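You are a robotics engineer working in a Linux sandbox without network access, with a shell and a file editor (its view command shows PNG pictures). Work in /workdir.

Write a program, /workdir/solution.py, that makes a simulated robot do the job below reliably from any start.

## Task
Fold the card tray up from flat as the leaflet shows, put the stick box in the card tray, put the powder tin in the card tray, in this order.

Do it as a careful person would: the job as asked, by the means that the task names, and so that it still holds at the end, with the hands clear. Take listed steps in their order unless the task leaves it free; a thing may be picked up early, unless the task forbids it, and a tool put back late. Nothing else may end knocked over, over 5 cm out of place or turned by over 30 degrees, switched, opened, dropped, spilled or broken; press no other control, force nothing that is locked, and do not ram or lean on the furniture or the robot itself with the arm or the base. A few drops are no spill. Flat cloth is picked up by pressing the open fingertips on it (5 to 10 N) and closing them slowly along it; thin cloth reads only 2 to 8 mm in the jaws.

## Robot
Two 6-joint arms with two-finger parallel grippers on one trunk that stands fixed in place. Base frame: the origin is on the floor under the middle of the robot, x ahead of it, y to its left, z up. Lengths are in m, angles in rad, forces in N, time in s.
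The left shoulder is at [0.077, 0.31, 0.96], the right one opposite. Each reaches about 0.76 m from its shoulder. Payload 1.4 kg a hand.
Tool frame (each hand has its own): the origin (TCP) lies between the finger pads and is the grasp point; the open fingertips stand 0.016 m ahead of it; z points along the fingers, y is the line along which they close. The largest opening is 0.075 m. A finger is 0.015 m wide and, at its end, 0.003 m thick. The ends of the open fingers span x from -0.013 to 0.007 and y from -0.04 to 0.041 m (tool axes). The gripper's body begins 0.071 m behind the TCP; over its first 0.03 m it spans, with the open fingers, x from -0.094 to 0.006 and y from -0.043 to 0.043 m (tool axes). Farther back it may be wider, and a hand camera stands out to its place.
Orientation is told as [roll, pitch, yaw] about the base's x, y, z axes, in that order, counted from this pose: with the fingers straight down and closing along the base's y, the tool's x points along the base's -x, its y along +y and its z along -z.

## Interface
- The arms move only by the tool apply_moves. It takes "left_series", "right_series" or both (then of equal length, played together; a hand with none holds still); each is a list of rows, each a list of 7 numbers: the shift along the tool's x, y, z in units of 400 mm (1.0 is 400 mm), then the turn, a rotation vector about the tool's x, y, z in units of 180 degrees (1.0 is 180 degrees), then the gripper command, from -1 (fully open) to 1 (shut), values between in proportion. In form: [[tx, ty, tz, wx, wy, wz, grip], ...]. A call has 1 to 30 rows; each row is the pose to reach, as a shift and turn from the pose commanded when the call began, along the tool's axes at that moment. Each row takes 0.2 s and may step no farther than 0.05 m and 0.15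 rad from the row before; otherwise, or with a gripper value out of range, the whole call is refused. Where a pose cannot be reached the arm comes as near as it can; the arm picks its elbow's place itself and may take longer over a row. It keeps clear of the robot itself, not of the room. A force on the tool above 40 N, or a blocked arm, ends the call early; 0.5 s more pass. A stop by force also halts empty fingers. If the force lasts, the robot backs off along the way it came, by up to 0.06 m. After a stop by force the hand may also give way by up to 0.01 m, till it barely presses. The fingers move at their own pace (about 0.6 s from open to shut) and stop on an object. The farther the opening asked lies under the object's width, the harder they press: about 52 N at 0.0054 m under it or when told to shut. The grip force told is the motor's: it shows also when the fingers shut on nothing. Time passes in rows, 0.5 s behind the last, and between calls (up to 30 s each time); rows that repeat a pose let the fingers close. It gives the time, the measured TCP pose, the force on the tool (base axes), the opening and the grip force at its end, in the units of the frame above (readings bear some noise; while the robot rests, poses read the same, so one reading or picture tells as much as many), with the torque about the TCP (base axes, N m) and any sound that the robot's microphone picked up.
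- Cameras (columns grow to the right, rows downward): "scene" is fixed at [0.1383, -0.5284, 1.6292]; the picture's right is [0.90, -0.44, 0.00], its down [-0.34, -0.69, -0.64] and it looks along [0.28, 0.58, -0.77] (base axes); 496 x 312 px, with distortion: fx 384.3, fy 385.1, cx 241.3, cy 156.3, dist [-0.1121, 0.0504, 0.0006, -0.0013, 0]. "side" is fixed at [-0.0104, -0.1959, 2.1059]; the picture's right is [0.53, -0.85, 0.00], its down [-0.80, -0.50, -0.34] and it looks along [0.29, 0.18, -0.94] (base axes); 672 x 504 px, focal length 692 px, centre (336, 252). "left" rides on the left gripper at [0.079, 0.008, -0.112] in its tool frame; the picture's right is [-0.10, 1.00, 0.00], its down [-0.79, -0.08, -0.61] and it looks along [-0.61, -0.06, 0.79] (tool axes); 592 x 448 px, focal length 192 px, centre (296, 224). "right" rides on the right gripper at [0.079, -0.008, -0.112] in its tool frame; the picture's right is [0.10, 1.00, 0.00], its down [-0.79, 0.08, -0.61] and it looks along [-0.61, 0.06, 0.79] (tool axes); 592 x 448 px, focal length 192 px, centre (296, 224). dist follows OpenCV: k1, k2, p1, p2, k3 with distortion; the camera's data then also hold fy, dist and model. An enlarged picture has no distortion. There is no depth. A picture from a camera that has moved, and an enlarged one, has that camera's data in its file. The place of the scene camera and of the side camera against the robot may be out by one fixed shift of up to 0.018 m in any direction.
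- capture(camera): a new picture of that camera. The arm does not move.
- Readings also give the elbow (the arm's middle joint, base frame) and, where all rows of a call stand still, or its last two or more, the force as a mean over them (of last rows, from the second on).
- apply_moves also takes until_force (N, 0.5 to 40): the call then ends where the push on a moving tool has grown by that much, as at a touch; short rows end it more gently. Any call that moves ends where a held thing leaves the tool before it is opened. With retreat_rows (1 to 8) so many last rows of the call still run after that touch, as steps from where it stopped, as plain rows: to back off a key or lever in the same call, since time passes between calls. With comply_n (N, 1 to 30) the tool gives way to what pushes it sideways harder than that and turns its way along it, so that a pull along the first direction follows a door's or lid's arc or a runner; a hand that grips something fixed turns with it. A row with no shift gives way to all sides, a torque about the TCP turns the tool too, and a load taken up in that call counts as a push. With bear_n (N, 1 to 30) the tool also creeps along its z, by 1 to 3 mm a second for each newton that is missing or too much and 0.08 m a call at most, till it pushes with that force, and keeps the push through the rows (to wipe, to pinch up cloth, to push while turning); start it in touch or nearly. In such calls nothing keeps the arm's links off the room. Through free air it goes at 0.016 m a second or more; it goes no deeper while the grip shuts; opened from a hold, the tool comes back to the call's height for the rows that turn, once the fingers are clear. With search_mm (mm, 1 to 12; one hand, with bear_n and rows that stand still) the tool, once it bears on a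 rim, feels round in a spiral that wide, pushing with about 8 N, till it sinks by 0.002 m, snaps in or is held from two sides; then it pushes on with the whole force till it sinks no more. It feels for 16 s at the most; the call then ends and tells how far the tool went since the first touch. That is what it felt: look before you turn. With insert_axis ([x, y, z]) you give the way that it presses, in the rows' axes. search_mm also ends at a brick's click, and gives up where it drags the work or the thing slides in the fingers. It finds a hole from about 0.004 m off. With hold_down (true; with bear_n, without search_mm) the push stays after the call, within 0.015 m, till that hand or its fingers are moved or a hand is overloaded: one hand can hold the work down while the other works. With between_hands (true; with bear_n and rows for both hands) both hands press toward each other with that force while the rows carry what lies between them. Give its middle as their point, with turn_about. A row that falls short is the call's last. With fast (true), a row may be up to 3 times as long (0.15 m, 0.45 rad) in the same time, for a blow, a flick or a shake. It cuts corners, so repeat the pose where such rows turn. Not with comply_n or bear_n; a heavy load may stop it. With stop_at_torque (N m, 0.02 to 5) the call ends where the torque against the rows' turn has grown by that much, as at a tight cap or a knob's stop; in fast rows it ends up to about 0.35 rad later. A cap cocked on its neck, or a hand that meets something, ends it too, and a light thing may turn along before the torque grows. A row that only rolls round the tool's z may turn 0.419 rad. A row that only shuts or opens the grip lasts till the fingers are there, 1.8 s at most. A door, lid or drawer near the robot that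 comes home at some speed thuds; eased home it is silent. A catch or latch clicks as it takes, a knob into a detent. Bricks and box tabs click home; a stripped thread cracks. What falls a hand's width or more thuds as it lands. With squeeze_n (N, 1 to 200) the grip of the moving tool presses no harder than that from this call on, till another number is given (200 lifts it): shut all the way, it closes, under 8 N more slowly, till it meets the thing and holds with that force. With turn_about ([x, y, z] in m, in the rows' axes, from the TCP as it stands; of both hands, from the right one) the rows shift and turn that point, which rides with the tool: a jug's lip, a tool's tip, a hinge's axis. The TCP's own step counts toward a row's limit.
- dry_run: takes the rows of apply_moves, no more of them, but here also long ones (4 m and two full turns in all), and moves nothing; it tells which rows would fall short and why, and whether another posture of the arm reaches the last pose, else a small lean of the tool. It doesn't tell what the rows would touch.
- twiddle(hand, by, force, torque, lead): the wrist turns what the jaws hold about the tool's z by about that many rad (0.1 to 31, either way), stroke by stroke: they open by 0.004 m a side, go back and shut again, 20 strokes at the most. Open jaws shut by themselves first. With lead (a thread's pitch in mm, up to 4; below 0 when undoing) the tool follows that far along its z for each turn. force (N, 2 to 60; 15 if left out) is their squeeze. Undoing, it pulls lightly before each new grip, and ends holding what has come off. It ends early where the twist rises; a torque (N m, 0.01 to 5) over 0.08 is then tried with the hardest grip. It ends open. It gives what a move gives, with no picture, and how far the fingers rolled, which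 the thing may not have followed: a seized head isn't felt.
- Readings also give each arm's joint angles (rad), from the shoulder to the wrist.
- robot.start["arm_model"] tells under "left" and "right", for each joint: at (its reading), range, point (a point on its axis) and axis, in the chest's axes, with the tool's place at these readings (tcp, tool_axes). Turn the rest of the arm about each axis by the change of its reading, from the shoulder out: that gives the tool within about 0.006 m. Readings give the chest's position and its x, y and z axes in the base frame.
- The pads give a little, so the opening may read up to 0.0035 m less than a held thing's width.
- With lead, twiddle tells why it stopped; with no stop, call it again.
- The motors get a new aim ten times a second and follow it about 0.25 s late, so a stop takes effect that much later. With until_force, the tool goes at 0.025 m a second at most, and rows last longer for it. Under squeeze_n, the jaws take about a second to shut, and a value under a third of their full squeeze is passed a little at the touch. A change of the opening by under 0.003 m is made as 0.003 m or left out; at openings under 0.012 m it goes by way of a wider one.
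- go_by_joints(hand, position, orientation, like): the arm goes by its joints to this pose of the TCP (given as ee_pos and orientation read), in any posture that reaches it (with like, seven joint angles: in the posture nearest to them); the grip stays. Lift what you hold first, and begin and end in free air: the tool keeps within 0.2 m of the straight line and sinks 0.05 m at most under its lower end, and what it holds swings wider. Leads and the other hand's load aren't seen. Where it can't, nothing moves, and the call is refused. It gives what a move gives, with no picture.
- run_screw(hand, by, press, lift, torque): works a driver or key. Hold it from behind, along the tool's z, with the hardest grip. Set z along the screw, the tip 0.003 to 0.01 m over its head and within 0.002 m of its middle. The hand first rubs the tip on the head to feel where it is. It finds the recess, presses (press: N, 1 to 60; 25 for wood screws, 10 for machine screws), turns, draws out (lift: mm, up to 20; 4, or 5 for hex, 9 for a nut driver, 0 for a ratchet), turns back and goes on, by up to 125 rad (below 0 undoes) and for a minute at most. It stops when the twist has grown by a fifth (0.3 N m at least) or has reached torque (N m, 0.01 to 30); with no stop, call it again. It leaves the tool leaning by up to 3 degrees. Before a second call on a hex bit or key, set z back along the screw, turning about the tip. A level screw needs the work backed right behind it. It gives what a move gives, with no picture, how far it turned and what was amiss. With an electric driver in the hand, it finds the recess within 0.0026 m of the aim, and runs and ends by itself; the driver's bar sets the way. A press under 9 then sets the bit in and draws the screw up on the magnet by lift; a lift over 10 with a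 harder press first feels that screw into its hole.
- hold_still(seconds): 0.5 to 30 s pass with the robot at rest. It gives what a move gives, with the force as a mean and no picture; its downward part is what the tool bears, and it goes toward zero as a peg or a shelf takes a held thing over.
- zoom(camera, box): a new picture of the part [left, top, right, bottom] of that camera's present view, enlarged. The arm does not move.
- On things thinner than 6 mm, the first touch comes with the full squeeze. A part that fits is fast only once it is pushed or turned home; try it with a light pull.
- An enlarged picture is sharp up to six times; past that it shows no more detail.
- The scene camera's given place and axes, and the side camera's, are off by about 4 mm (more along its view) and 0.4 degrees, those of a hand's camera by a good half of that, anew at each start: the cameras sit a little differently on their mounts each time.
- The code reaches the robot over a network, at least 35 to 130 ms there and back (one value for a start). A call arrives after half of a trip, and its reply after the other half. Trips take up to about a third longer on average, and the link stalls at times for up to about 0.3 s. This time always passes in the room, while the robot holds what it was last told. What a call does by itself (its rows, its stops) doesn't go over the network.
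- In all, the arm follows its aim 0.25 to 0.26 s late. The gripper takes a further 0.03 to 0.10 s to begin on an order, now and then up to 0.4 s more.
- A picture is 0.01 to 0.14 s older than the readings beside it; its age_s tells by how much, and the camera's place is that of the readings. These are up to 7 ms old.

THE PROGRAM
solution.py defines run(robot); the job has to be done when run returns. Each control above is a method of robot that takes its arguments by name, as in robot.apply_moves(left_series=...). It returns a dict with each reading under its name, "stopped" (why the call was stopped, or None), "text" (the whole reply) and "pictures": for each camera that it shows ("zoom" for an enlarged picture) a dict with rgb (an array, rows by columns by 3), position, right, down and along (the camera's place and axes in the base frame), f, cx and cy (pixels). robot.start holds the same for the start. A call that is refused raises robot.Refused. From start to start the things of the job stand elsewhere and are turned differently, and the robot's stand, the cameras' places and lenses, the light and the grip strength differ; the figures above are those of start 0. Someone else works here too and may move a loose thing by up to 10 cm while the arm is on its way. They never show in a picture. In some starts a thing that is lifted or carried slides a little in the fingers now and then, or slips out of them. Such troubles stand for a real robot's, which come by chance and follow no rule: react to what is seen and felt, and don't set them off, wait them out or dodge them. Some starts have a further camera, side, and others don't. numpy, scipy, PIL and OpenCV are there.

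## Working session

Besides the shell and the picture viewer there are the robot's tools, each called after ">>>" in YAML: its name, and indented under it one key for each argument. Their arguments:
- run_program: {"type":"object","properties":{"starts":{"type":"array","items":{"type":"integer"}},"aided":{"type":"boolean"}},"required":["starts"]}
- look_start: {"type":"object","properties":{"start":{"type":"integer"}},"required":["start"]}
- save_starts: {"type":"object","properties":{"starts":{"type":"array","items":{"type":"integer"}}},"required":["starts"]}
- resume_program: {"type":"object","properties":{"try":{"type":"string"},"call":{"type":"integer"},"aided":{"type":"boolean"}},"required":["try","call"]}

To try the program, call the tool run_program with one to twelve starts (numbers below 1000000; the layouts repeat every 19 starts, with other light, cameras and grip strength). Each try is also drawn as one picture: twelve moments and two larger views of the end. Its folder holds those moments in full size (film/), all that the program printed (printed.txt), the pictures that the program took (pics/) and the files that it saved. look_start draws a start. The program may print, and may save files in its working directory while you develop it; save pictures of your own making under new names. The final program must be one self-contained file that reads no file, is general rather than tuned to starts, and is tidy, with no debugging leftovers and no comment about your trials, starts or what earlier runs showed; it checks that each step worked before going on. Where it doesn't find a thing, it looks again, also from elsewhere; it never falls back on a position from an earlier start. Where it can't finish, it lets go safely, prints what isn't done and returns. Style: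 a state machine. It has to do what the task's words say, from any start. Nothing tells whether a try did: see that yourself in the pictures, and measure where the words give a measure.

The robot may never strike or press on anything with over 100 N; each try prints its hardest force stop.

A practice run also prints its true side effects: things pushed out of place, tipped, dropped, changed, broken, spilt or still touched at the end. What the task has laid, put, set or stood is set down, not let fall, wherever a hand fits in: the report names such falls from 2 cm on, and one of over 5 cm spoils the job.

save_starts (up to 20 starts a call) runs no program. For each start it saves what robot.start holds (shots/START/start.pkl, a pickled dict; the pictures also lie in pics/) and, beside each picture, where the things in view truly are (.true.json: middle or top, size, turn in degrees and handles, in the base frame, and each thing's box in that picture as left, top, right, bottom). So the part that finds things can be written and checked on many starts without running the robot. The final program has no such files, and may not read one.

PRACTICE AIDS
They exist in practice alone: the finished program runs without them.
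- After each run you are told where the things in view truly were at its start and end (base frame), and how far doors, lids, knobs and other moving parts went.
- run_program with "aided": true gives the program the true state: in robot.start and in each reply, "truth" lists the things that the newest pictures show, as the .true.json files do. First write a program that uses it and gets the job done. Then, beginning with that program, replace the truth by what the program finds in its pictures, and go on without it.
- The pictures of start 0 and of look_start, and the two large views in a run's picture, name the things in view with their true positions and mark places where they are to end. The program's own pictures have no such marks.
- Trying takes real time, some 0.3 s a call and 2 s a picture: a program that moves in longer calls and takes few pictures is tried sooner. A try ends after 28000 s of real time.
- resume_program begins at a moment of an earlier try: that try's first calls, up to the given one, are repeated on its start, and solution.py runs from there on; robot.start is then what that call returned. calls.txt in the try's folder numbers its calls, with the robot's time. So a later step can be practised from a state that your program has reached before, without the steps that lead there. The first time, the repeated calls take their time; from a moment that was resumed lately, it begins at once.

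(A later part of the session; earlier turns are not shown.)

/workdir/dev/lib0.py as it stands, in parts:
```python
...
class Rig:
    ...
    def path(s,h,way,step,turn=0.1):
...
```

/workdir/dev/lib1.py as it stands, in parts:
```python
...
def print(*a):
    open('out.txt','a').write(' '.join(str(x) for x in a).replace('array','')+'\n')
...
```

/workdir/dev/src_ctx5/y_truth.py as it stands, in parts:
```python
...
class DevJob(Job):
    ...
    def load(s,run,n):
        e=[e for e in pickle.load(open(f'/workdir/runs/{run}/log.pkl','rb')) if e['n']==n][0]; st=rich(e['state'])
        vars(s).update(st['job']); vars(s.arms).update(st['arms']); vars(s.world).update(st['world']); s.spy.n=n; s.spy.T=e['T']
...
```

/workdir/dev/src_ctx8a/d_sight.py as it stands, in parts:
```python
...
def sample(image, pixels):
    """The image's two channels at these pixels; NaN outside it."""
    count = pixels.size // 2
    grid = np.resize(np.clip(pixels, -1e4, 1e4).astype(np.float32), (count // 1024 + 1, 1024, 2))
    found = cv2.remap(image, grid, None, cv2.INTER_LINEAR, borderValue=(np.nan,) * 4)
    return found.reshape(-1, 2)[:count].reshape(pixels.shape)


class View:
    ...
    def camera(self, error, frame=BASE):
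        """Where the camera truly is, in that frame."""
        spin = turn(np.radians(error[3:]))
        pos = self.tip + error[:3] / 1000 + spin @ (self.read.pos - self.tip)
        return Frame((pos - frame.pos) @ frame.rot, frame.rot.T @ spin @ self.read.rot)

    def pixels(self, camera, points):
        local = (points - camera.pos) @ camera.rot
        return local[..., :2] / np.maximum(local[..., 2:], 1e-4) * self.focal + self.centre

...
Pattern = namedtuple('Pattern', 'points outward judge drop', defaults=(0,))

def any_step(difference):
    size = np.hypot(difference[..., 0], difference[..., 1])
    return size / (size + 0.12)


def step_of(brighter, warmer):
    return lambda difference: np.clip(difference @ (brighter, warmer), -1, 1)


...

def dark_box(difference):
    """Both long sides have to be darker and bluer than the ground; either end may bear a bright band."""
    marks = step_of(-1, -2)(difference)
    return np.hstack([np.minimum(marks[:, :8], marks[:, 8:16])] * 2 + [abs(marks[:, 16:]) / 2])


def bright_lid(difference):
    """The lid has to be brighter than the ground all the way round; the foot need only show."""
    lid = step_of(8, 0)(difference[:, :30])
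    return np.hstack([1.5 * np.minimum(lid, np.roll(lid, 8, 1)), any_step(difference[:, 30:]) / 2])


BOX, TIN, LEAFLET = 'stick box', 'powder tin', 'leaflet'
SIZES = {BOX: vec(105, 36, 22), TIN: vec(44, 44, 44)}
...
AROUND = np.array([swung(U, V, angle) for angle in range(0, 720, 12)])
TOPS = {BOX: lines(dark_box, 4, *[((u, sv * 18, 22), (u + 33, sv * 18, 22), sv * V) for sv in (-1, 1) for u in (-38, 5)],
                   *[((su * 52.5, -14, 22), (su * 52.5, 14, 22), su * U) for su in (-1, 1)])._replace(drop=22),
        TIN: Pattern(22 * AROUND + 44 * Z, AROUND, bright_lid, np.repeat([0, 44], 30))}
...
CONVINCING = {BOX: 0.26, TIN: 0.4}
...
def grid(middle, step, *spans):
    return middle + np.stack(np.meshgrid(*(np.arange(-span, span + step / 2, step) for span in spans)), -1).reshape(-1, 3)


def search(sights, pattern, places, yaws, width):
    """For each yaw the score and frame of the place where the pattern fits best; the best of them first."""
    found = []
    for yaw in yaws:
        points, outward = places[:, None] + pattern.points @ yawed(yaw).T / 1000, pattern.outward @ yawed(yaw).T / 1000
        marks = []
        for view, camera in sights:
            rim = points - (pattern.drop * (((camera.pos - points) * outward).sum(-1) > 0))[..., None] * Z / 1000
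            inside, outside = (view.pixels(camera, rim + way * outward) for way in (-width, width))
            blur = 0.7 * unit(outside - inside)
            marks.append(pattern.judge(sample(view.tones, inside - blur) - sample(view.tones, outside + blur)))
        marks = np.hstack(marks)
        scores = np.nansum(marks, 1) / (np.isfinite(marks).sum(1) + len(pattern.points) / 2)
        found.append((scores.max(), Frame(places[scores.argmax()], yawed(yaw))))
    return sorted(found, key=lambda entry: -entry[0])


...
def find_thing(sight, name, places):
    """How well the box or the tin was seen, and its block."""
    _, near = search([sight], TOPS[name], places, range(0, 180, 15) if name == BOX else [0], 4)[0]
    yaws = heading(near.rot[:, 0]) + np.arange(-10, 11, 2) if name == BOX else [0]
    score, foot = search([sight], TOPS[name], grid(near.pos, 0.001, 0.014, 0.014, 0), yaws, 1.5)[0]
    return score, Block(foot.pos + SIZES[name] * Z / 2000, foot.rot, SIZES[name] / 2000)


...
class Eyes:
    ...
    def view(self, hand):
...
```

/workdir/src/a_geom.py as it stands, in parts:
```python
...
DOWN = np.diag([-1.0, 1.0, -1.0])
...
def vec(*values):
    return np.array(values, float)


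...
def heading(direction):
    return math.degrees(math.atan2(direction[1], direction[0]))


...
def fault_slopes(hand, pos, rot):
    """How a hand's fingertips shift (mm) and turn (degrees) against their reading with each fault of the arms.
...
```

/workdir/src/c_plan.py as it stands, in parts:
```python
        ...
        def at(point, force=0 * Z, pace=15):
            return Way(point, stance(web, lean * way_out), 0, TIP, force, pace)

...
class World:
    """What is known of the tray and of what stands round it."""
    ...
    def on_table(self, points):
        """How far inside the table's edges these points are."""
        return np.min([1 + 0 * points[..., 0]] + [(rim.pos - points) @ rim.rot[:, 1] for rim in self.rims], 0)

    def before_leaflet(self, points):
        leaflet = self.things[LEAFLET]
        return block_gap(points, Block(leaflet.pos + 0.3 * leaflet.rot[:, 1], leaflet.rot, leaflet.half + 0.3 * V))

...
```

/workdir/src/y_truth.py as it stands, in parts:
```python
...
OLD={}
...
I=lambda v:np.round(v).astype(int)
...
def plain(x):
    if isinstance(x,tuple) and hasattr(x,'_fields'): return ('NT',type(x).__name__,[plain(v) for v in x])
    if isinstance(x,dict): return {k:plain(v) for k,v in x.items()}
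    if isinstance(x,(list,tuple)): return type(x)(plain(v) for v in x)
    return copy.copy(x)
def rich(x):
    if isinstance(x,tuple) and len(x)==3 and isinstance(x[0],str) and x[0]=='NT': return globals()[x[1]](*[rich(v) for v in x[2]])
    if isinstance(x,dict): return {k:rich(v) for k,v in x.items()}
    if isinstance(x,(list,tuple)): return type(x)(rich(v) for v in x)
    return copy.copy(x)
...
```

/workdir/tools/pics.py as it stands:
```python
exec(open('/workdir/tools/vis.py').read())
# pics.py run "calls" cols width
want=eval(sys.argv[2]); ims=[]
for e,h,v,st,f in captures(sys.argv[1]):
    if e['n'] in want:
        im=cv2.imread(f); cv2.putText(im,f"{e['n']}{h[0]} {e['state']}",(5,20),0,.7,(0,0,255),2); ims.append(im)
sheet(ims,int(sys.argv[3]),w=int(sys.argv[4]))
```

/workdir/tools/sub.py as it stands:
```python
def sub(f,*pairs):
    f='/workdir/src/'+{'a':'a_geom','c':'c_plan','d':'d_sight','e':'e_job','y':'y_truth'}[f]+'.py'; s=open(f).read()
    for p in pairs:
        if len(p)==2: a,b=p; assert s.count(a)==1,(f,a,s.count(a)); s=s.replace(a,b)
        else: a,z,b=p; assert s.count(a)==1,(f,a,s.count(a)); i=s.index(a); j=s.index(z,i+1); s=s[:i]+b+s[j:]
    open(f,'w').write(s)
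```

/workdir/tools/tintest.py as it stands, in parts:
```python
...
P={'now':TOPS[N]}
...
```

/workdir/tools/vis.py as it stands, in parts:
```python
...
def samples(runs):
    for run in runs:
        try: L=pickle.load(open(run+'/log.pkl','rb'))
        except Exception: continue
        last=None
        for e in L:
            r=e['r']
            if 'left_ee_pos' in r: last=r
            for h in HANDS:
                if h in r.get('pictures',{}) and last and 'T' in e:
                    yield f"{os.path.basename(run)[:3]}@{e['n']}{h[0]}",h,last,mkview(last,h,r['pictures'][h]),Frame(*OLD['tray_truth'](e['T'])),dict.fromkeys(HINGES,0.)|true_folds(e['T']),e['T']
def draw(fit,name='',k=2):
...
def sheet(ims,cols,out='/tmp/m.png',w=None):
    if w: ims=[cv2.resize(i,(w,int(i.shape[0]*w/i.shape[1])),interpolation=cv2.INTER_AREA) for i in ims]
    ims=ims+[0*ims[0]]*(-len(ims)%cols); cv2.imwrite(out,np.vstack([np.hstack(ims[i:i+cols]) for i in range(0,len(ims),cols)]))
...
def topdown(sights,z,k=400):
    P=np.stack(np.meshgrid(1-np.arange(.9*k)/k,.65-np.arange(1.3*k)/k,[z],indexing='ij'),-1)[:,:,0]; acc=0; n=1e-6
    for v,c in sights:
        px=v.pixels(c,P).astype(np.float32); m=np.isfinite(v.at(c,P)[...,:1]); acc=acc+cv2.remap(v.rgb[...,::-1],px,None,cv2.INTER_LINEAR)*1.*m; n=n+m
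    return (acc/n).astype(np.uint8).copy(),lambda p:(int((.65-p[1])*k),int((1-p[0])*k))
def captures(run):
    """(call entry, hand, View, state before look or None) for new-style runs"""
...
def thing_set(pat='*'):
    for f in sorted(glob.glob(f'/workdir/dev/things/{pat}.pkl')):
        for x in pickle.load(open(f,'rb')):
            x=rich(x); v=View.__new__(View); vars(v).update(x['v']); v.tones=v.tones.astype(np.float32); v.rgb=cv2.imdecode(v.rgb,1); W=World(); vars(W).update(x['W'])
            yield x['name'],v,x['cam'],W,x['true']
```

View /tmp/m.png

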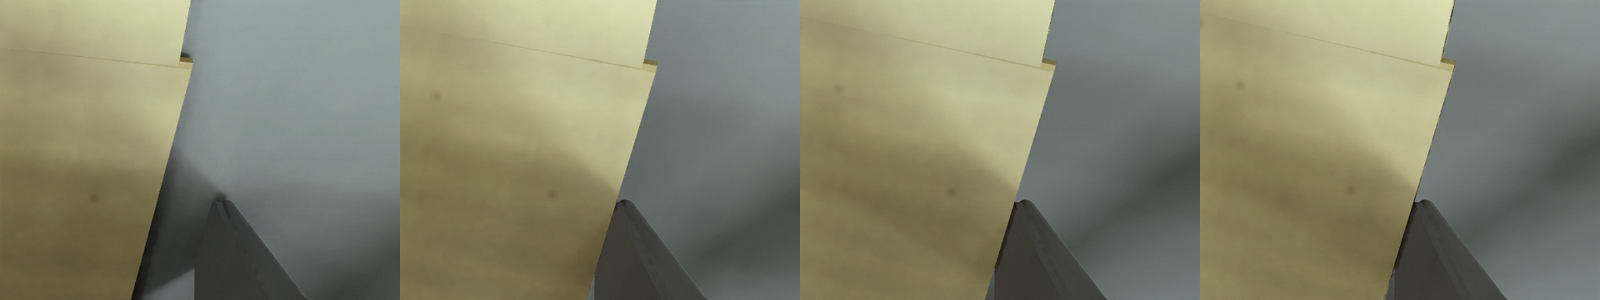

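```bash
cd /workdir && cat > tools/errs.py <<'EOF'
"""errs.py RUN FROM TO: hand error before/after each look"""
exec(open('/workdir/tools/vis.py').read())
L=pickle.load(open(f'/workdir/runs/{sys.argv[1]}/log.pkl','rb')); E={}; last=None
for e in L['log']:
    if 'left_ee_pos' in e['r']: last=e['r']
    E[e['n']]=last
for (n,h,s),(n2,_,s2) in zip(L['looks'],L['looks'][1:]):
    if not int(sys.argv[2])<=n<=int(sys.argv[3]): continue
    r=E[n]; R=Rotation.from_euler('xyz',r[h+'_orientation']).as_matrix()@DOWN; sl=fault_slopes(h,vec(*r[h+'_ee_pos']),R)
    print(n,h[0],I(vec(*r[h+'_ee_pos'])*1000),I(sl@s['eyes']['faults']),np.round(sl@s2['eyes']['faults'],1),I(rich(s2['world']['tray']).pos*1000))
print(s2['eyes']['mount'])
EOF
python3 tools/errs.py 069_start17 0 109; python3 tools/pics.py 069_start17 "21,84" 2 592
```

```text
3 l [ 269  172 1000] [0 0 0 0 0 0] [-10.3   4.9   0.4   2.    4.6   1.4] [ 306 -128  738]
4 r [ 269 -170  998] [0 0 0 0 0 0] [ 3.5  0.1  2.2  0.3 -2.7  0.4] [ 315 -126  737]
7 l [351 200 998] [-8  4 -4  1  5  2] [-10.1   3.8  -3.    0.8   5.4   2.4] [ 314 -126  736]
8 r [ 350 -200  998] [ 3  0  4  0 -3  0] [ 2.7 -0.2  3.9 -0.  -2.5  0.7] [ 314 -126  737]
21 l [493 299 852] [-13   0  -6  -1   6   2] [-12.2  -0.3  -6.9  -0.7   5.2   2.4] [ 314 -126  737]
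33 l [293 -83 898] [-2 13 -5  3  3  2] [-2.1 16.4 -8.4  4.3  3.7  2.3] [ 304 -132  736]
38 r [ 309 -195  890] [ 1  1  3  0 -2  1] [-3.8 -0.8  3.   0.1 -2.9  0.2] [ 309 -125  736]
46 l [ 270  169 1000] [-7 11 -1  2  5  2] [-7.1  9.1 -0.8  1.8  5.3  2.6] [ 309 -125  736]
49 r [ 269 -167  999] [-5  0  2  0 -3  0] [-3.2  0.8  1.1  0.4 -2.9  0.4] [ 309 -125  736]
62 l [491 298 855] [-12   2 -11  -1   6   2] [-12.9   2.1 -10.4  -1.1   5.8   2.1] [ 309 -125  736]
74 l [282 -88 900] [ 3 21 -9  4  4  2] [ 2.6 21.4 -9.3  4.6  3.6  2.3] [ 308 -127  736]
79 r [ 317 -188  891] [-3  1  2  0 -3  0] [-4.  -0.4  2.6  0.1 -3.1  0.3] [ 309 -125  736]
84 r [ 209 -176  833] [-5 -1  0  0 -3  0] [-4.1 -2.7 -1.1 -0.3 -3.1  0.1] [ 309 -123  736]
97 l [282 -90 901] [ 4 25 -9  5  4  2] [ 3.4 23.2 -9.3  4.7  3.6  2. ] [ 307 -124  736]
102 r [ 317 -184  891] [-3 -1  2  0 -3  0] [-4.5  0.4  2.6  0.2 -3.   0. ] [ 308 -123  736]
{'left': array([ 0.0008,  0.002 , -0.0016]), 'right': array([ 0.005 , -0.0004, -0.0032])}
```

View /tmp/m.png

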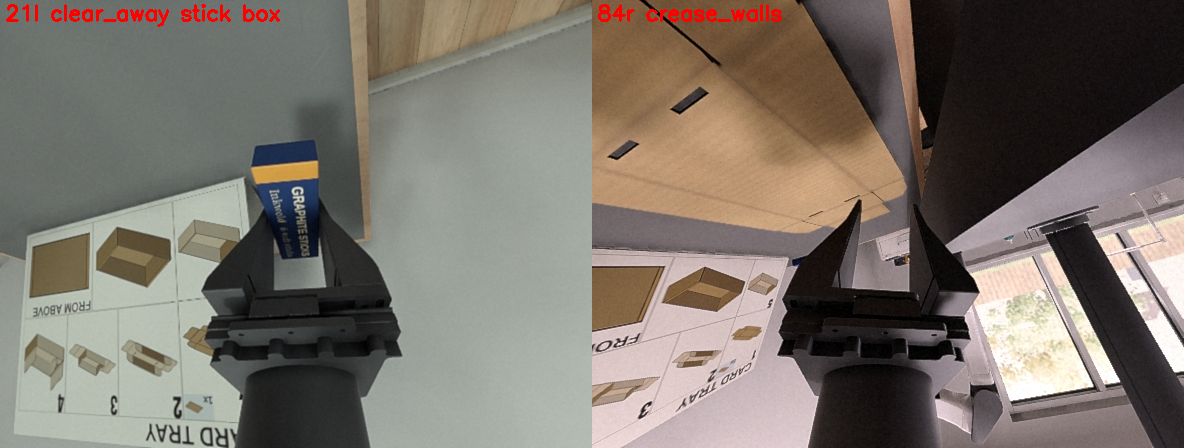

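```bash
cd /workdir && cat > tools/surv.py <<'EOF'
"""surv.py RUN [n looks]: replays the survey's searches"""
exec(open('/workdir/tools/vis.py').read())
caps=list(captures(sys.argv[1])); n=int(sys.argv[2]); L=pickle.load(open(f'/workdir/runs/{sys.argv[1]}/log.pkl','rb')); E={}; last=None
for e in L['log']:
    if 'left_ee_pos' in e['r']: last=e['r']
    E[e['n']]=last
sights=[]
for (e,h,v,s,f),nx in zip(caps[:n],caps[1:]):
    r=E[e['n']]; v=v(); err=fault_slopes(h,vec(*r[h+'_ee_pos']),OLD['from_rpy'](r[h+'_orientation']))@nx[3]['eyes']['faults']; sights.append((v,v.camera(err)))
W=World(); vars(W).update(nx[3]['world']); T=e['T']; im,px=topdown(sights,W.tray.pos[2],500)
print('leaflet',W.things[LEAFLET].pos,heading(W.things[LEAFLET].rot[:,0]),T.get('leaflet',{}).get('centre'),[(r.pos,round(heading(r.rot[:,1]))) for r in W.rims])
for name in SIZES:
    p=vec(*T[name]['centre'])*(1,1,0)+W.tray.pos*Z; print(name,p,W.things.get(name,[None])[0],'table %.3f leaflet %.3f'%(W.on_table(p),W.before_leaflet(p)),[round(find_thing(s,name,grid(p,.005,.03,.03,0))[0],2) for s in sights])
sheet([v.rgb[...,::-1] for v,c in sights],3,w=500)
EOF
python3 tools/surv.py 069_start11 6
```

```text
leaflet [0.8511 0.1682 0.8686] -53.99999999999999 None [(array([0.4127, 0.3314, 0.7343]), 123), (array([ 0.4241, -0.1084,  0.7343]), -147), (array([ 0.7967, -0.2599,  0.7343]), -57)]
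stick box [0.436  0.301  0.7343] [0.4419 0.2992 0.7453] table 0.038 leaflet 0.214 [np.float64(0.18), np.float64(0.27), np.float64(0.54), np.float64(0.31), np.float64(0.44), np.float64(0.16)]
powder tin [ 0.626  -0.22    0.7343] None table 0.109 leaflet 0.314 [np.float64(0.1), np.float64(0.2), np.float64(0.05), np.float64(0.03), np.float64(0.22), np.float64(0.35)]
```

View /tmp/m.png

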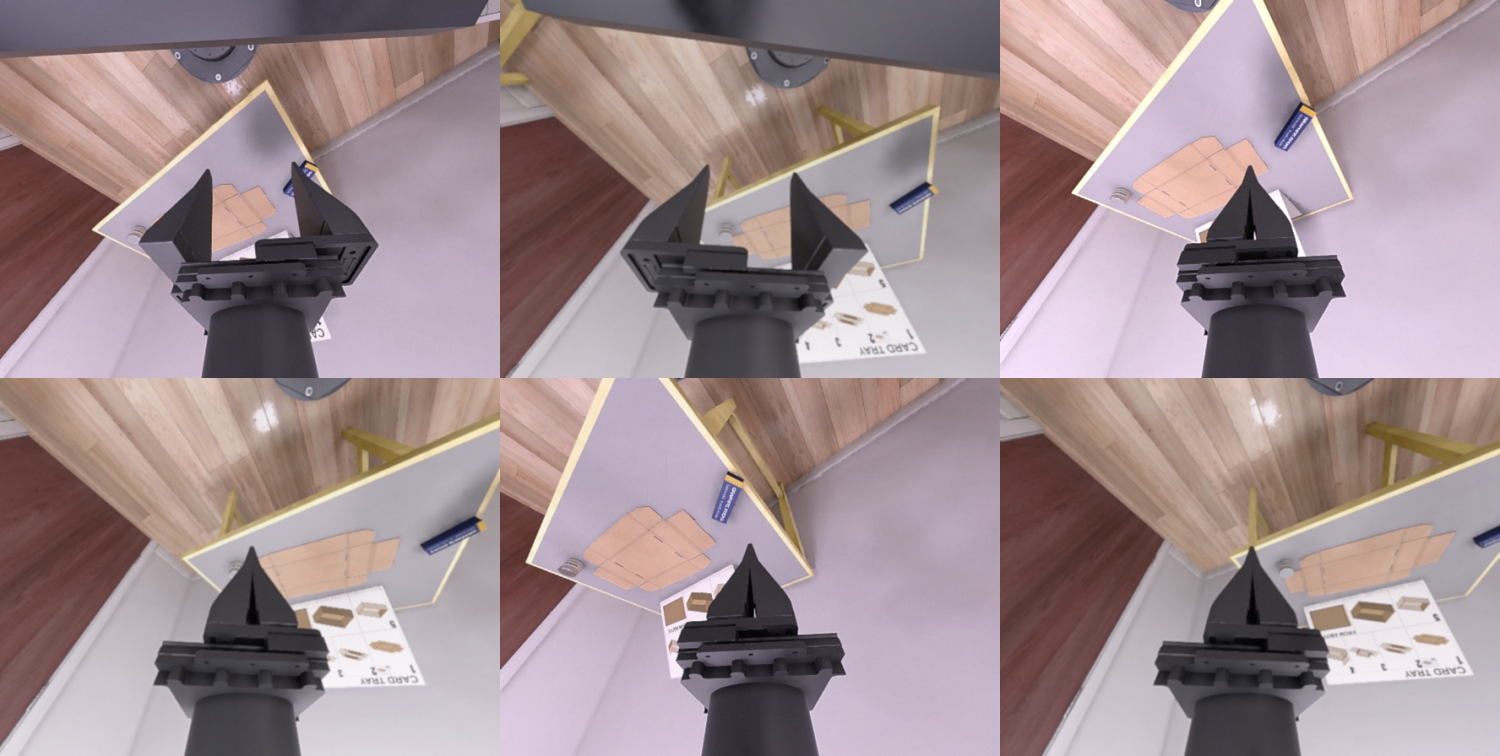

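```bash
cd /workdir && cat > tools/mkthings.py <<'EOF'
"""mkthings.py RUN...: stores views in which box/tin should be visible"""
exec(open('/workdir/tools/vis.py').read())
for run in sys.argv[1:]:
    run=os.path.basename(run); caps=list(captures(run)); L=pickle.load(open(f'/workdir/runs/{run}/log.pkl','rb')); E={}; last=None
    for e in L['log']:
        if 'left_ee_pos' in e['r']: last=e['r']
        E[e['n']]=last
    final=rich(L['marks'][max(L['marks'])]); out=[]
    for k,(e,h,v,s,f) in enumerate(caps):
        if not (e['state'][:4]=='surv' and k<10 or s is None): continue
        nx=next((c[3] for c in caps[k+1:] if c[3]),final); r=E[e['n']]; v=v()
        err=fault_slopes(h,vec(*r[h+'_ee_pos']),OLD['from_rpy'](r[h+'_orientation']))@nx['eyes']['faults']
        W=dict(nx['world'],rims=final['world']['rims'],things=final['world']['things']|nx['world']['things'])
        d=dict(vars(v)); d['tones']=v.tones.astype(np.float16); d['rgb']=cv2.imencode('.jpg',v.rgb[...,::-1],[1,95])[1]
        out.append(plain(dict(v=d,cam=v.camera(err),W=W,T={n:e['T'][n] for n in (BOX,TIN,'card tray') if n in e['T']},name=f"{run[:3]}s{run.split('start')[1]}@{e['n']}{h[0]}",close=s is None)))
    pickle.dump(out,open(f'/workdir/dev/things2/{run}.pkl','wb'))
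EOF
mkdir -p dev/things2; ls dev/things; tail -4 tools/vis.py; cat tools/tintest.py; python3 tools/mkthings.py runs/068* runs/069*
```

```text
062_start4.pkl
062_start5.pkl
063_start4.pkl
shots.pkl
    for f in sorted(glob.glob(f'/workdir/dev/things/{pat}.pkl')):
        for x in pickle.load(open(f,'rb')):
            x=rich(x); v=View.__new__(View); vars(v).update(x['v']); v.tones=v.tones.astype(np.float32); v.rgb=cv2.imdecode(v.rgb,1); W=World(); vars(W).update(x['W'])
            yield x['name'],v,x['cam'],W,x['true']
exec(open('/workdir/tools/vis.py').read())
from multiprocessing import Pool
cv2.setNumThreads(1)
A=AROUND[:30]
N={'t':TIN,'b':BOX}[sys.argv[1]]
P={'now':TOPS[N]}
def one(x):
    name,v,c,W,T=x
    if N not in T: return None
    t=T[N][0]; vis=np.isfinite(v.at(c,t+.022*Z+.026*A)[:,0]).mean(); o=f'{name:26s} d{math.dist(c.pos,t):.2f} vis{vis:.1f}'; R=[]
    places=grid(W.tray.pos,.005 if N==TIN else .008,.6,.6,0); places=places[(W.on_table(places)>-.02)&(W.before_leaflet(places)>.01)&(abs(places[:,0]-.52)<.34)]
    near=np.linalg.norm((places-t)[:,:2],axis=1)<(.03 if N==TIN else .12)
    for k,p in P.items():
        TOPS[N]=p; a,b=find_thing((v,c),N,grid(t*(1,1,0)+W.tray.pos*Z,.005,.02,.02,0)); f,_=find_thing((v,c),N,places[~near]); o+=f' | {a:.2f} {f:.2f} {1000*math.dist(b.pos[:2],t[:2]):2.0f}'; R.append((a,f))
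    return o,vis,math.dist(c.pos,t),R
R=[r for r in Pool(2).imap(one,thing_set()) if r]
for o,vis,d,r in R:
    if vis>.9 and d<.55 and (r[0][0]<CONVINCING[N]+.05 or 'pack' in o): print(o)
print('true 10/50',np.percentile([r[3] for r in R if r[1]>.9 and r[2]<.55],[10,25,50],axis=0)[:,:,0].T)
F=np.array([r[3] for r in R])[:,:,1]; print(list(P),'false 50/90/max',np.percentile(F,[50,90,100],axis=0).T)
```

```bash
cd /workdir && python3 - <<'EOF'
exec(open('/workdir/tools/vis.py').read())
for f in glob.glob('dev/things2/*.pkl'):
    out=[]
    for x in pickle.load(open(f,'rb')):
        x=rich(x); T=x.pop('T'); d=x['W']['tray'].pos-OLD['tray_truth'](T)[0]; x['true']={n:(vec(*T[n]['centre'])+d,T[n]['yaw']) for n in SIZES if n in T}
        if x['close']: x['name']+=' pack'
        out.append(plain(x))
    if 'start11' in f: out=out[:6]
    pickle.dump(out,open(f.replace('things2','things'),'wb'))
ims=[]; A=AROUND[:30]; cnt=Counter()
for name,v,c,W,T in thing_set('06[89]*'):
    t=T[TIN][0]; vis=np.isfinite(v.at(c,t+.022*Z+.026*A)[:,0]).mean(); d=math.dist(c.pos,t)
    if vis<.8 or d>.55: continue
    p=v.pixels(c,t); r=192*.05/((t-c.pos)@c.rot[:,2]); k=60/r
    im=cv2.warpAffine(v.rgb,np.array([[k,0,60-k*p[0]],[0,k,60-k*p[1]]]),(120,120),flags=cv2.INTER_CUBIC)
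    a,b=find_thing((v,c),TIN,grid(t*(1,1,0)+W.tray.pos*Z,.005,.02,.02,0)); cv2.putText(im,name[3:].split(' ')[0]+' %.2f'%a,(1,10),0,.36,(0,0,255),1); ims.append(im)
sheet(ims,12)
EOF
```

```text
(no output)
```

View /tmp/m.png

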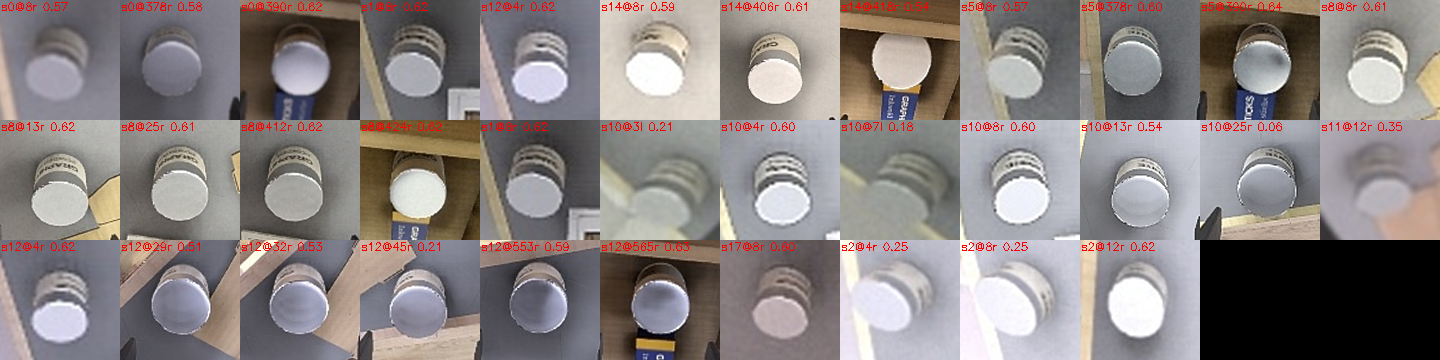

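```bash
cd /workdir && python3 - <<'EOF'
import sys; sys.path.insert(0,'tools')
from sub import sub
sub('d',("""            rim = points - (pattern.drop * (((camera.pos - points) * outward).sum(-1) > 0))[..., None] * Z / 1000
""","""            facing = ((camera.pos - points) * outward).sum(-1) > 0
            rim = points - (pattern.drop * facing)[..., None] * Z / 1000
"""),
("            marks.append(pattern.judge(sample(view.tones, inside - blur) - sample(view.tones, outside + blur)))",
"            marks.append(pattern.judge(sample(view.tones, inside - blur) - sample(view.tones, outside + blur), facing))"),
("def any_step(difference):","def any_step(difference, _=None):"),
("return lambda difference: np.clip","return lambda difference, _=None: np.clip"),
("def dark_box(difference):","def dark_box(difference, _):"),("def bright_lid(difference):","def bright_lid(difference, _):"))
s=open('tools/tintest.py').read()
s=s.replace("P={'now':TOPS[N]}","P={'now':TOPS[N]}\nif len(sys.argv)>2: exec(open(sys.argv[2]).read())").replace("(r[0][0]<CONVINCING[N]+.05 or 'pack' in o)","(r[0][0]<CONVINCING[N]+.05 or r[-1][0]<r[-1][1]+.1)")
open('tools/tintest.py','w').write(s)
EOF
cat > /tmp/p.py <<'EOF'
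A3=np.vstack([A]*3)
def mk(far,band,w,drop=11):
    def judge(d,facing):
        lid,skirt,foot=np.split(d,3,1); near=facing[:,:30]
        top=np.where(near,step_of(6,0)(lid),far(lid)); top=np.minimum(top,np.roll(top,8,1))
        return np.hstack([top,np.where(near,band(skirt),top*w),np.where(near,any_step(foot),np.nan)])
    return Pattern(22*A3+44*Z,A3,judge,np.repeat([0,drop,44],30))
def mk2(far,band,drop=11):
    def judge(d,facing):
        lid,skirt,foot=np.split(d,3,1); near=facing[:,:30]
        side=np.minimum(step_of(6,0)(lid),band(skirt)); ends=np.minimum(np.roll(far(lid),15,1),2*any_step(foot))
        return np.where(np.tile(near,3),np.hstack([side,ends,np.minimum(side,ends)]),np.nan)
    return Pattern(22*A3+44*Z,A3,judge,np.repeat([0,drop,44],30))
far1=lambda d:np.maximum(step_of(8,0)(d),any_step(d))
P['a']=mk(far1,step_of(-3,-10),1); P['b']=mk2(far1,step_of(-3,-10)); P['c']=mk2(far1,step_of(-2,-16),13)
EOF
time OMP_NUM_THREADS=1 python3 tools/tintest.py t /tmp/p.py
```

```text
062_start4@4r surve        d0.52 vis1.0 | 0.60 0.30  4 | 0.45 0.34  1 | 0.18 0.17  2 | 0.24 0.21  3
062_start4@8r surve        d0.55 vis1.0 | 0.60 0.30  1 | 0.45 0.34  2 | 0.20 0.18  2 | 0.25 0.19  1
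062_start4@12r surve       d0.51 vis1.0 | 0.58 0.30  4 | 0.47 0.21  6 | 0.21 0.11  4 | 0.23 0.13  4
062_start4@16r surve       d0.52 vis1.0 | 0.59 0.29  6 | 0.42 0.34  5 | 0.11 0.16  7 | 0.15 0.16  7
062_start4@20r surve       d0.55 vis1.0 | 0.60 0.32  1 | 0.45 0.37  1 | 0.19 0.20  1 | 0.25 0.20  1
063_start4@345l clear      d0.42 vis1.0 | 0.05 0.26 24 | 0.08 0.25 21 | 0.03 0.09 14 | 0.02 0.09 12
063_start4@353l clear      d0.43 vis1.0 | 0.05 0.34 18 | 0.08 0.24 16 | 0.05 0.10 25 | 0.05 0.12 23
063_start4@361l clear      d0.43 vis1.0 | 0.04 0.30 35 | 0.09 0.21 21 | 0.04 0.10 16 | 0.04 0.10 13
063_start4@369l clear      d0.43 vis1.0 | 0.05 0.25 35 | 0.08 0.21 20 | 0.03 0.13 15 | 0.03 0.15 11
063_start4@377l clear      d0.43 vis1.0 | 0.04 0.24 35 | 0.10 0.19 11 | 0.05 0.12 13 | 0.04 0.12 10
063_start4@404r pack       d0.20 vis1.0 | 0.60 0.30  2 | 0.44 0.31  4 | 0.21 0.14  6 | 0.22 0.14  8
063_start4@408l clear      d0.26 vis1.0 | 0.46 0.30 10 | 0.31 0.29 11 | 0.20 0.19 20 | 0.22 0.22 19
063_start4@410l clear      d0.46 vis1.0 | 0.61 0.22  4 | 0.46 0.37  4 | 0.30 0.24  5 | 0.33 0.28  6
063_start4@434l pack       d0.30 vis1.0 | 0.41 0.24 19 | 0.26 0.19 19 | 0.10 0.11 27 | 0.17 0.18  4
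068s14@8r                  d0.44 vis1.0 | 0.59 0.18  3 | 0.52 0.38  2 | 0.35 0.26  3 | 0.39 0.30  2
069s10@3l                  d0.54 vis1.0 | 0.21 0.16 13 | 0.26 0.30 14 | 0.16 0.15 12 | 0.15 0.21 14
069s10@7l                  d0.52 vis1.0 | 0.18 0.23  9 | 0.24 0.31  9 | 0.16 0.16  8 | 0.14 0.19  8
069s10@25r pack            d0.22 vis1.0 | 0.06 0.10 13 | 0.35 0.14  5 | 0.21 0.06  5 | 0.27 0.07  5
069s11@12r                 d0.51 vis1.0 | 0.35 0.26  3 | 0.31 0.24  3 | 0.21 0.13  4 | 0.21 0.15  1
069s12@29r pack            d0.21 vis1.0 | 0.51 0.18  3 | 0.41 0.28  2 | 0.18 0.08  3 | 0.24 0.14  2
069s12@32r pack            d0.21 vis1.0 | 0.53 0.24  5 | 0.38 0.28  5 | 0.18 0.09  2 | 0.17 0.11  2
069s12@45r pack            d0.23 vis1.0 | 0.21 0.14 10 | 0.40 0.12  2 | 0.16 0.09  2 | 0.16 0.10  2
069s12@553r pack           d0.21 vis1.0 | 0.59 0.22  5 | 0.39 0.16  5 | 0.13 0.07 14 | 0.12 0.11 14
069s17@8r                  d0.44 vis1.0 | 0.60 0.29  4 | 0.50 0.37  3 | 0.28 0.21  3 | 0.32 0.23  4
069s2@4r                   d0.47 vis1.0 | 0.25 0.12  5 | 0.31 0.38  5 | 0.22 0.26  4 | 0.23 0.27  4
069s2@8r                   d0.41 vis1.0 | 0.25 0.16  3 | 0.30 0.37  2 | 0.22 0.26  2 | 0.21 0.28  1
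069s2@12r                  d0.35 vis1.0 | 0.62 0.27  1 | 0.47 0.38  2 | 0.18 0.22  1 | 0.22 0.27  1
s2r                        d0.45 vis1.0 | 0.28 0.10  1 | 0.28 0.38  0 | 0.21 0.28  1 | 0.22 0.29  1
s13r                       d0.34 vis1.0 | 0.37 0.29  1 | 0.40 0.28  1 | 0.20 0.14  1 | 0.25 0.14  2
s17r                       d0.44 vis1.0 | 0.59 0.28  2 | 0.46 0.36  3 | 0.23 0.21  3 | 0.21 0.25  4
s21r                       d0.41 vis1.0 | 0.49 0.17  2 | 0.40 0.36  1 | 0.25 0.28  0 | 0.28 0.29  1
s27l                       d0.52 vis1.0 | 0.59 0.16  1 | 0.47 0.33  1 | 0.24 0.18  1 | 0.15 0.24  2
s30l                       d0.48 vis1.0 | 0.60 0.32  1 | 0.45 0.24  2 | 0.17 0.11  3 | 0.15 0.10  2
s30r                       d0.38 vis1.0 | 0.63 0.19  0 | 0.45 0.38  1 | 0.02 0.22 29 | 0.26 0.23  1
s32l                       d0.54 vis1.0 | 0.58 0.22  3 | 0.42 0.29  0 | 0.14 0.13  5 | 0.07 0.13  4
s36r                       d0.44 vis1.0 | 0.59 0.22  2 | 0.50 0.37  1 | 0.28 0.18  2 | 0.31 0.21  2
true 10/50 [[0.2034 0.4921 0.5911]
 [0.2566 0.4025 0.465 ]
 [0.1121 0.1828 0.2355]
 [0.1388 0.2132 0.2633]]
['now', 'a', 'b', 'c'] false 50/90/max [[0.2429 0.3425 0.5073]
 [0.283  0.3636 0.4122]
 [0.1457 0.2443 0.2874]
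 [0.1664 0.2625 0.3222]]
real	1m43.425s
user	3m3.959s
sys	0m17.208s
```

```bash
cd /workdir && cat > /tmp/p.py <<'EOF'
A3=np.vstack([A]*3)
def mk(k,wb,wf,rolls):
    def judge(d,facing):
        lid,skirt,foot=np.split(d,3,1); near=facing[:,:30]
        top=np.maximum(step_of(8,0)(lid),np.where(near,-1,k*any_step(lid))); top=np.min([np.roll(top,r,1) for r in rolls],0)
        return np.hstack([top,top,np.where(near,wb*np.minimum(step_of(-3,-10)(skirt),wf*any_step(foot)),np.nan)])
    return Pattern(22*A3+44*Z,A3,judge,np.repeat([0,12,44],30))
P['d']=mk(1,1,2,(0,8)); P['e']=mk(1,1,2,(0,10,20)); P['f']=mk(1.3,2,1,(0,10,20))
EOF
sed -i "s/if vis>.9 and d<.55 and .*: print(o)/if vis>.9 and d<.33 and r[0][0]<.55 or r[0][1]>.4: print(o)/" tools/tintest.py; time OMP_NUM_THREADS=1 python3 tools/tintest.py t /tmp/p.py
```

```text
062_start5@3l surve        d0.68 vis1.0 | 0.22 0.41  3 | 0.24 0.42  4 | 0.18 0.36  5 | 0.22 0.38  6
063_start4@355l clear      d0.64 vis1.0 | 0.38 0.40  3 | 0.36 0.37  1 | 0.28 0.30  2 | 0.30 0.44  2
063_start4@408l clear      d0.26 vis1.0 | 0.46 0.30 10 | 0.35 0.23 10 | 0.30 0.18 10 | 0.29 0.27 10
063_start4@434l pack       d0.30 vis1.0 | 0.41 0.24 19 | 0.31 0.21 19 | 0.25 0.12 19 | 0.22 0.14 19
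068s14@418r pack           d0.20 vis1.0 | 0.54 0.25  3 | 0.50 0.15  3 | 0.45 0.12  3 | 0.46 0.19  3
068s5@3l                   d0.68 vis1.0 | 0.22 0.41  3 | 0.24 0.42  3 | 0.18 0.36  3 | 0.22 0.38  5
069s1@7l                   d0.62 vis1.0 | 0.24 0.41  1 | 0.22 0.36  0 | 0.18 0.31  0 | 0.20 0.32  2
069s10@13r pack            d0.20 vis1.0 | 0.54 0.19  8 | 0.49 0.29  8 | 0.46 0.26  8 | 0.44 0.31  8
069s10@25r pack            d0.22 vis1.0 | 0.06 0.10 13 | 0.38 0.11  5 | 0.31 0.08  5 | 0.39 0.10  5
069s12@29r pack            d0.21 vis1.0 | 0.51 0.18  3 | 0.40 0.31  2 | 0.35 0.29  3 | 0.36 0.35  2
069s12@32r pack            d0.21 vis1.0 | 0.53 0.24  5 | 0.41 0.33  5 | 0.40 0.30  5 | 0.37 0.36  5
069s12@45r pack            d0.23 vis1.0 | 0.21 0.14 10 | 0.41 0.11  2 | 0.36 0.07  2 | 0.44 0.08  2
s12l                       d0.63 vis1.0 | 0.50 0.47  1 | 0.50 0.44  1 | 0.48 0.39  1 | 0.48 0.40  1
s22l                       d0.57 vis1.0 | -0.02 0.50  5 | 0.21 0.46  1 | 0.14 0.44  1 | 0.18 0.45  1
s23l                       d0.67 vis1.0 | 0.32 0.43  4 | 0.27 0.39  4 | 0.14 0.33  4 | 0.17 0.34  4
s26l                       d0.86 vis1.0 | 0.07 0.44 17 | 0.13 0.41  3 | 0.09 0.37  7 | 0.12 0.37  7
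s35l                       d0.63 vis1.0 | 0.39 0.51  3 | 0.44 0.45  2 | 0.39 0.43  2 | 0.43 0.43  2
true 10/50 [[0.2034 0.4921 0.5911]
 [0.3095 0.4301 0.5231]
 [0.1957 0.4007 0.5184]
 [0.2251 0.4339 0.5138]]
['now', 'd', 'e', 'f'] false 50/90/max [[0.2429 0.3425 0.5073]
 [0.299  0.3861 0.4585]
 [0.2358 0.3382 0.436 ]
 [0.2741 0.3871 0.4817]]
real	1m44.429s
user	3m6.890s
sys	0m17.493s
```

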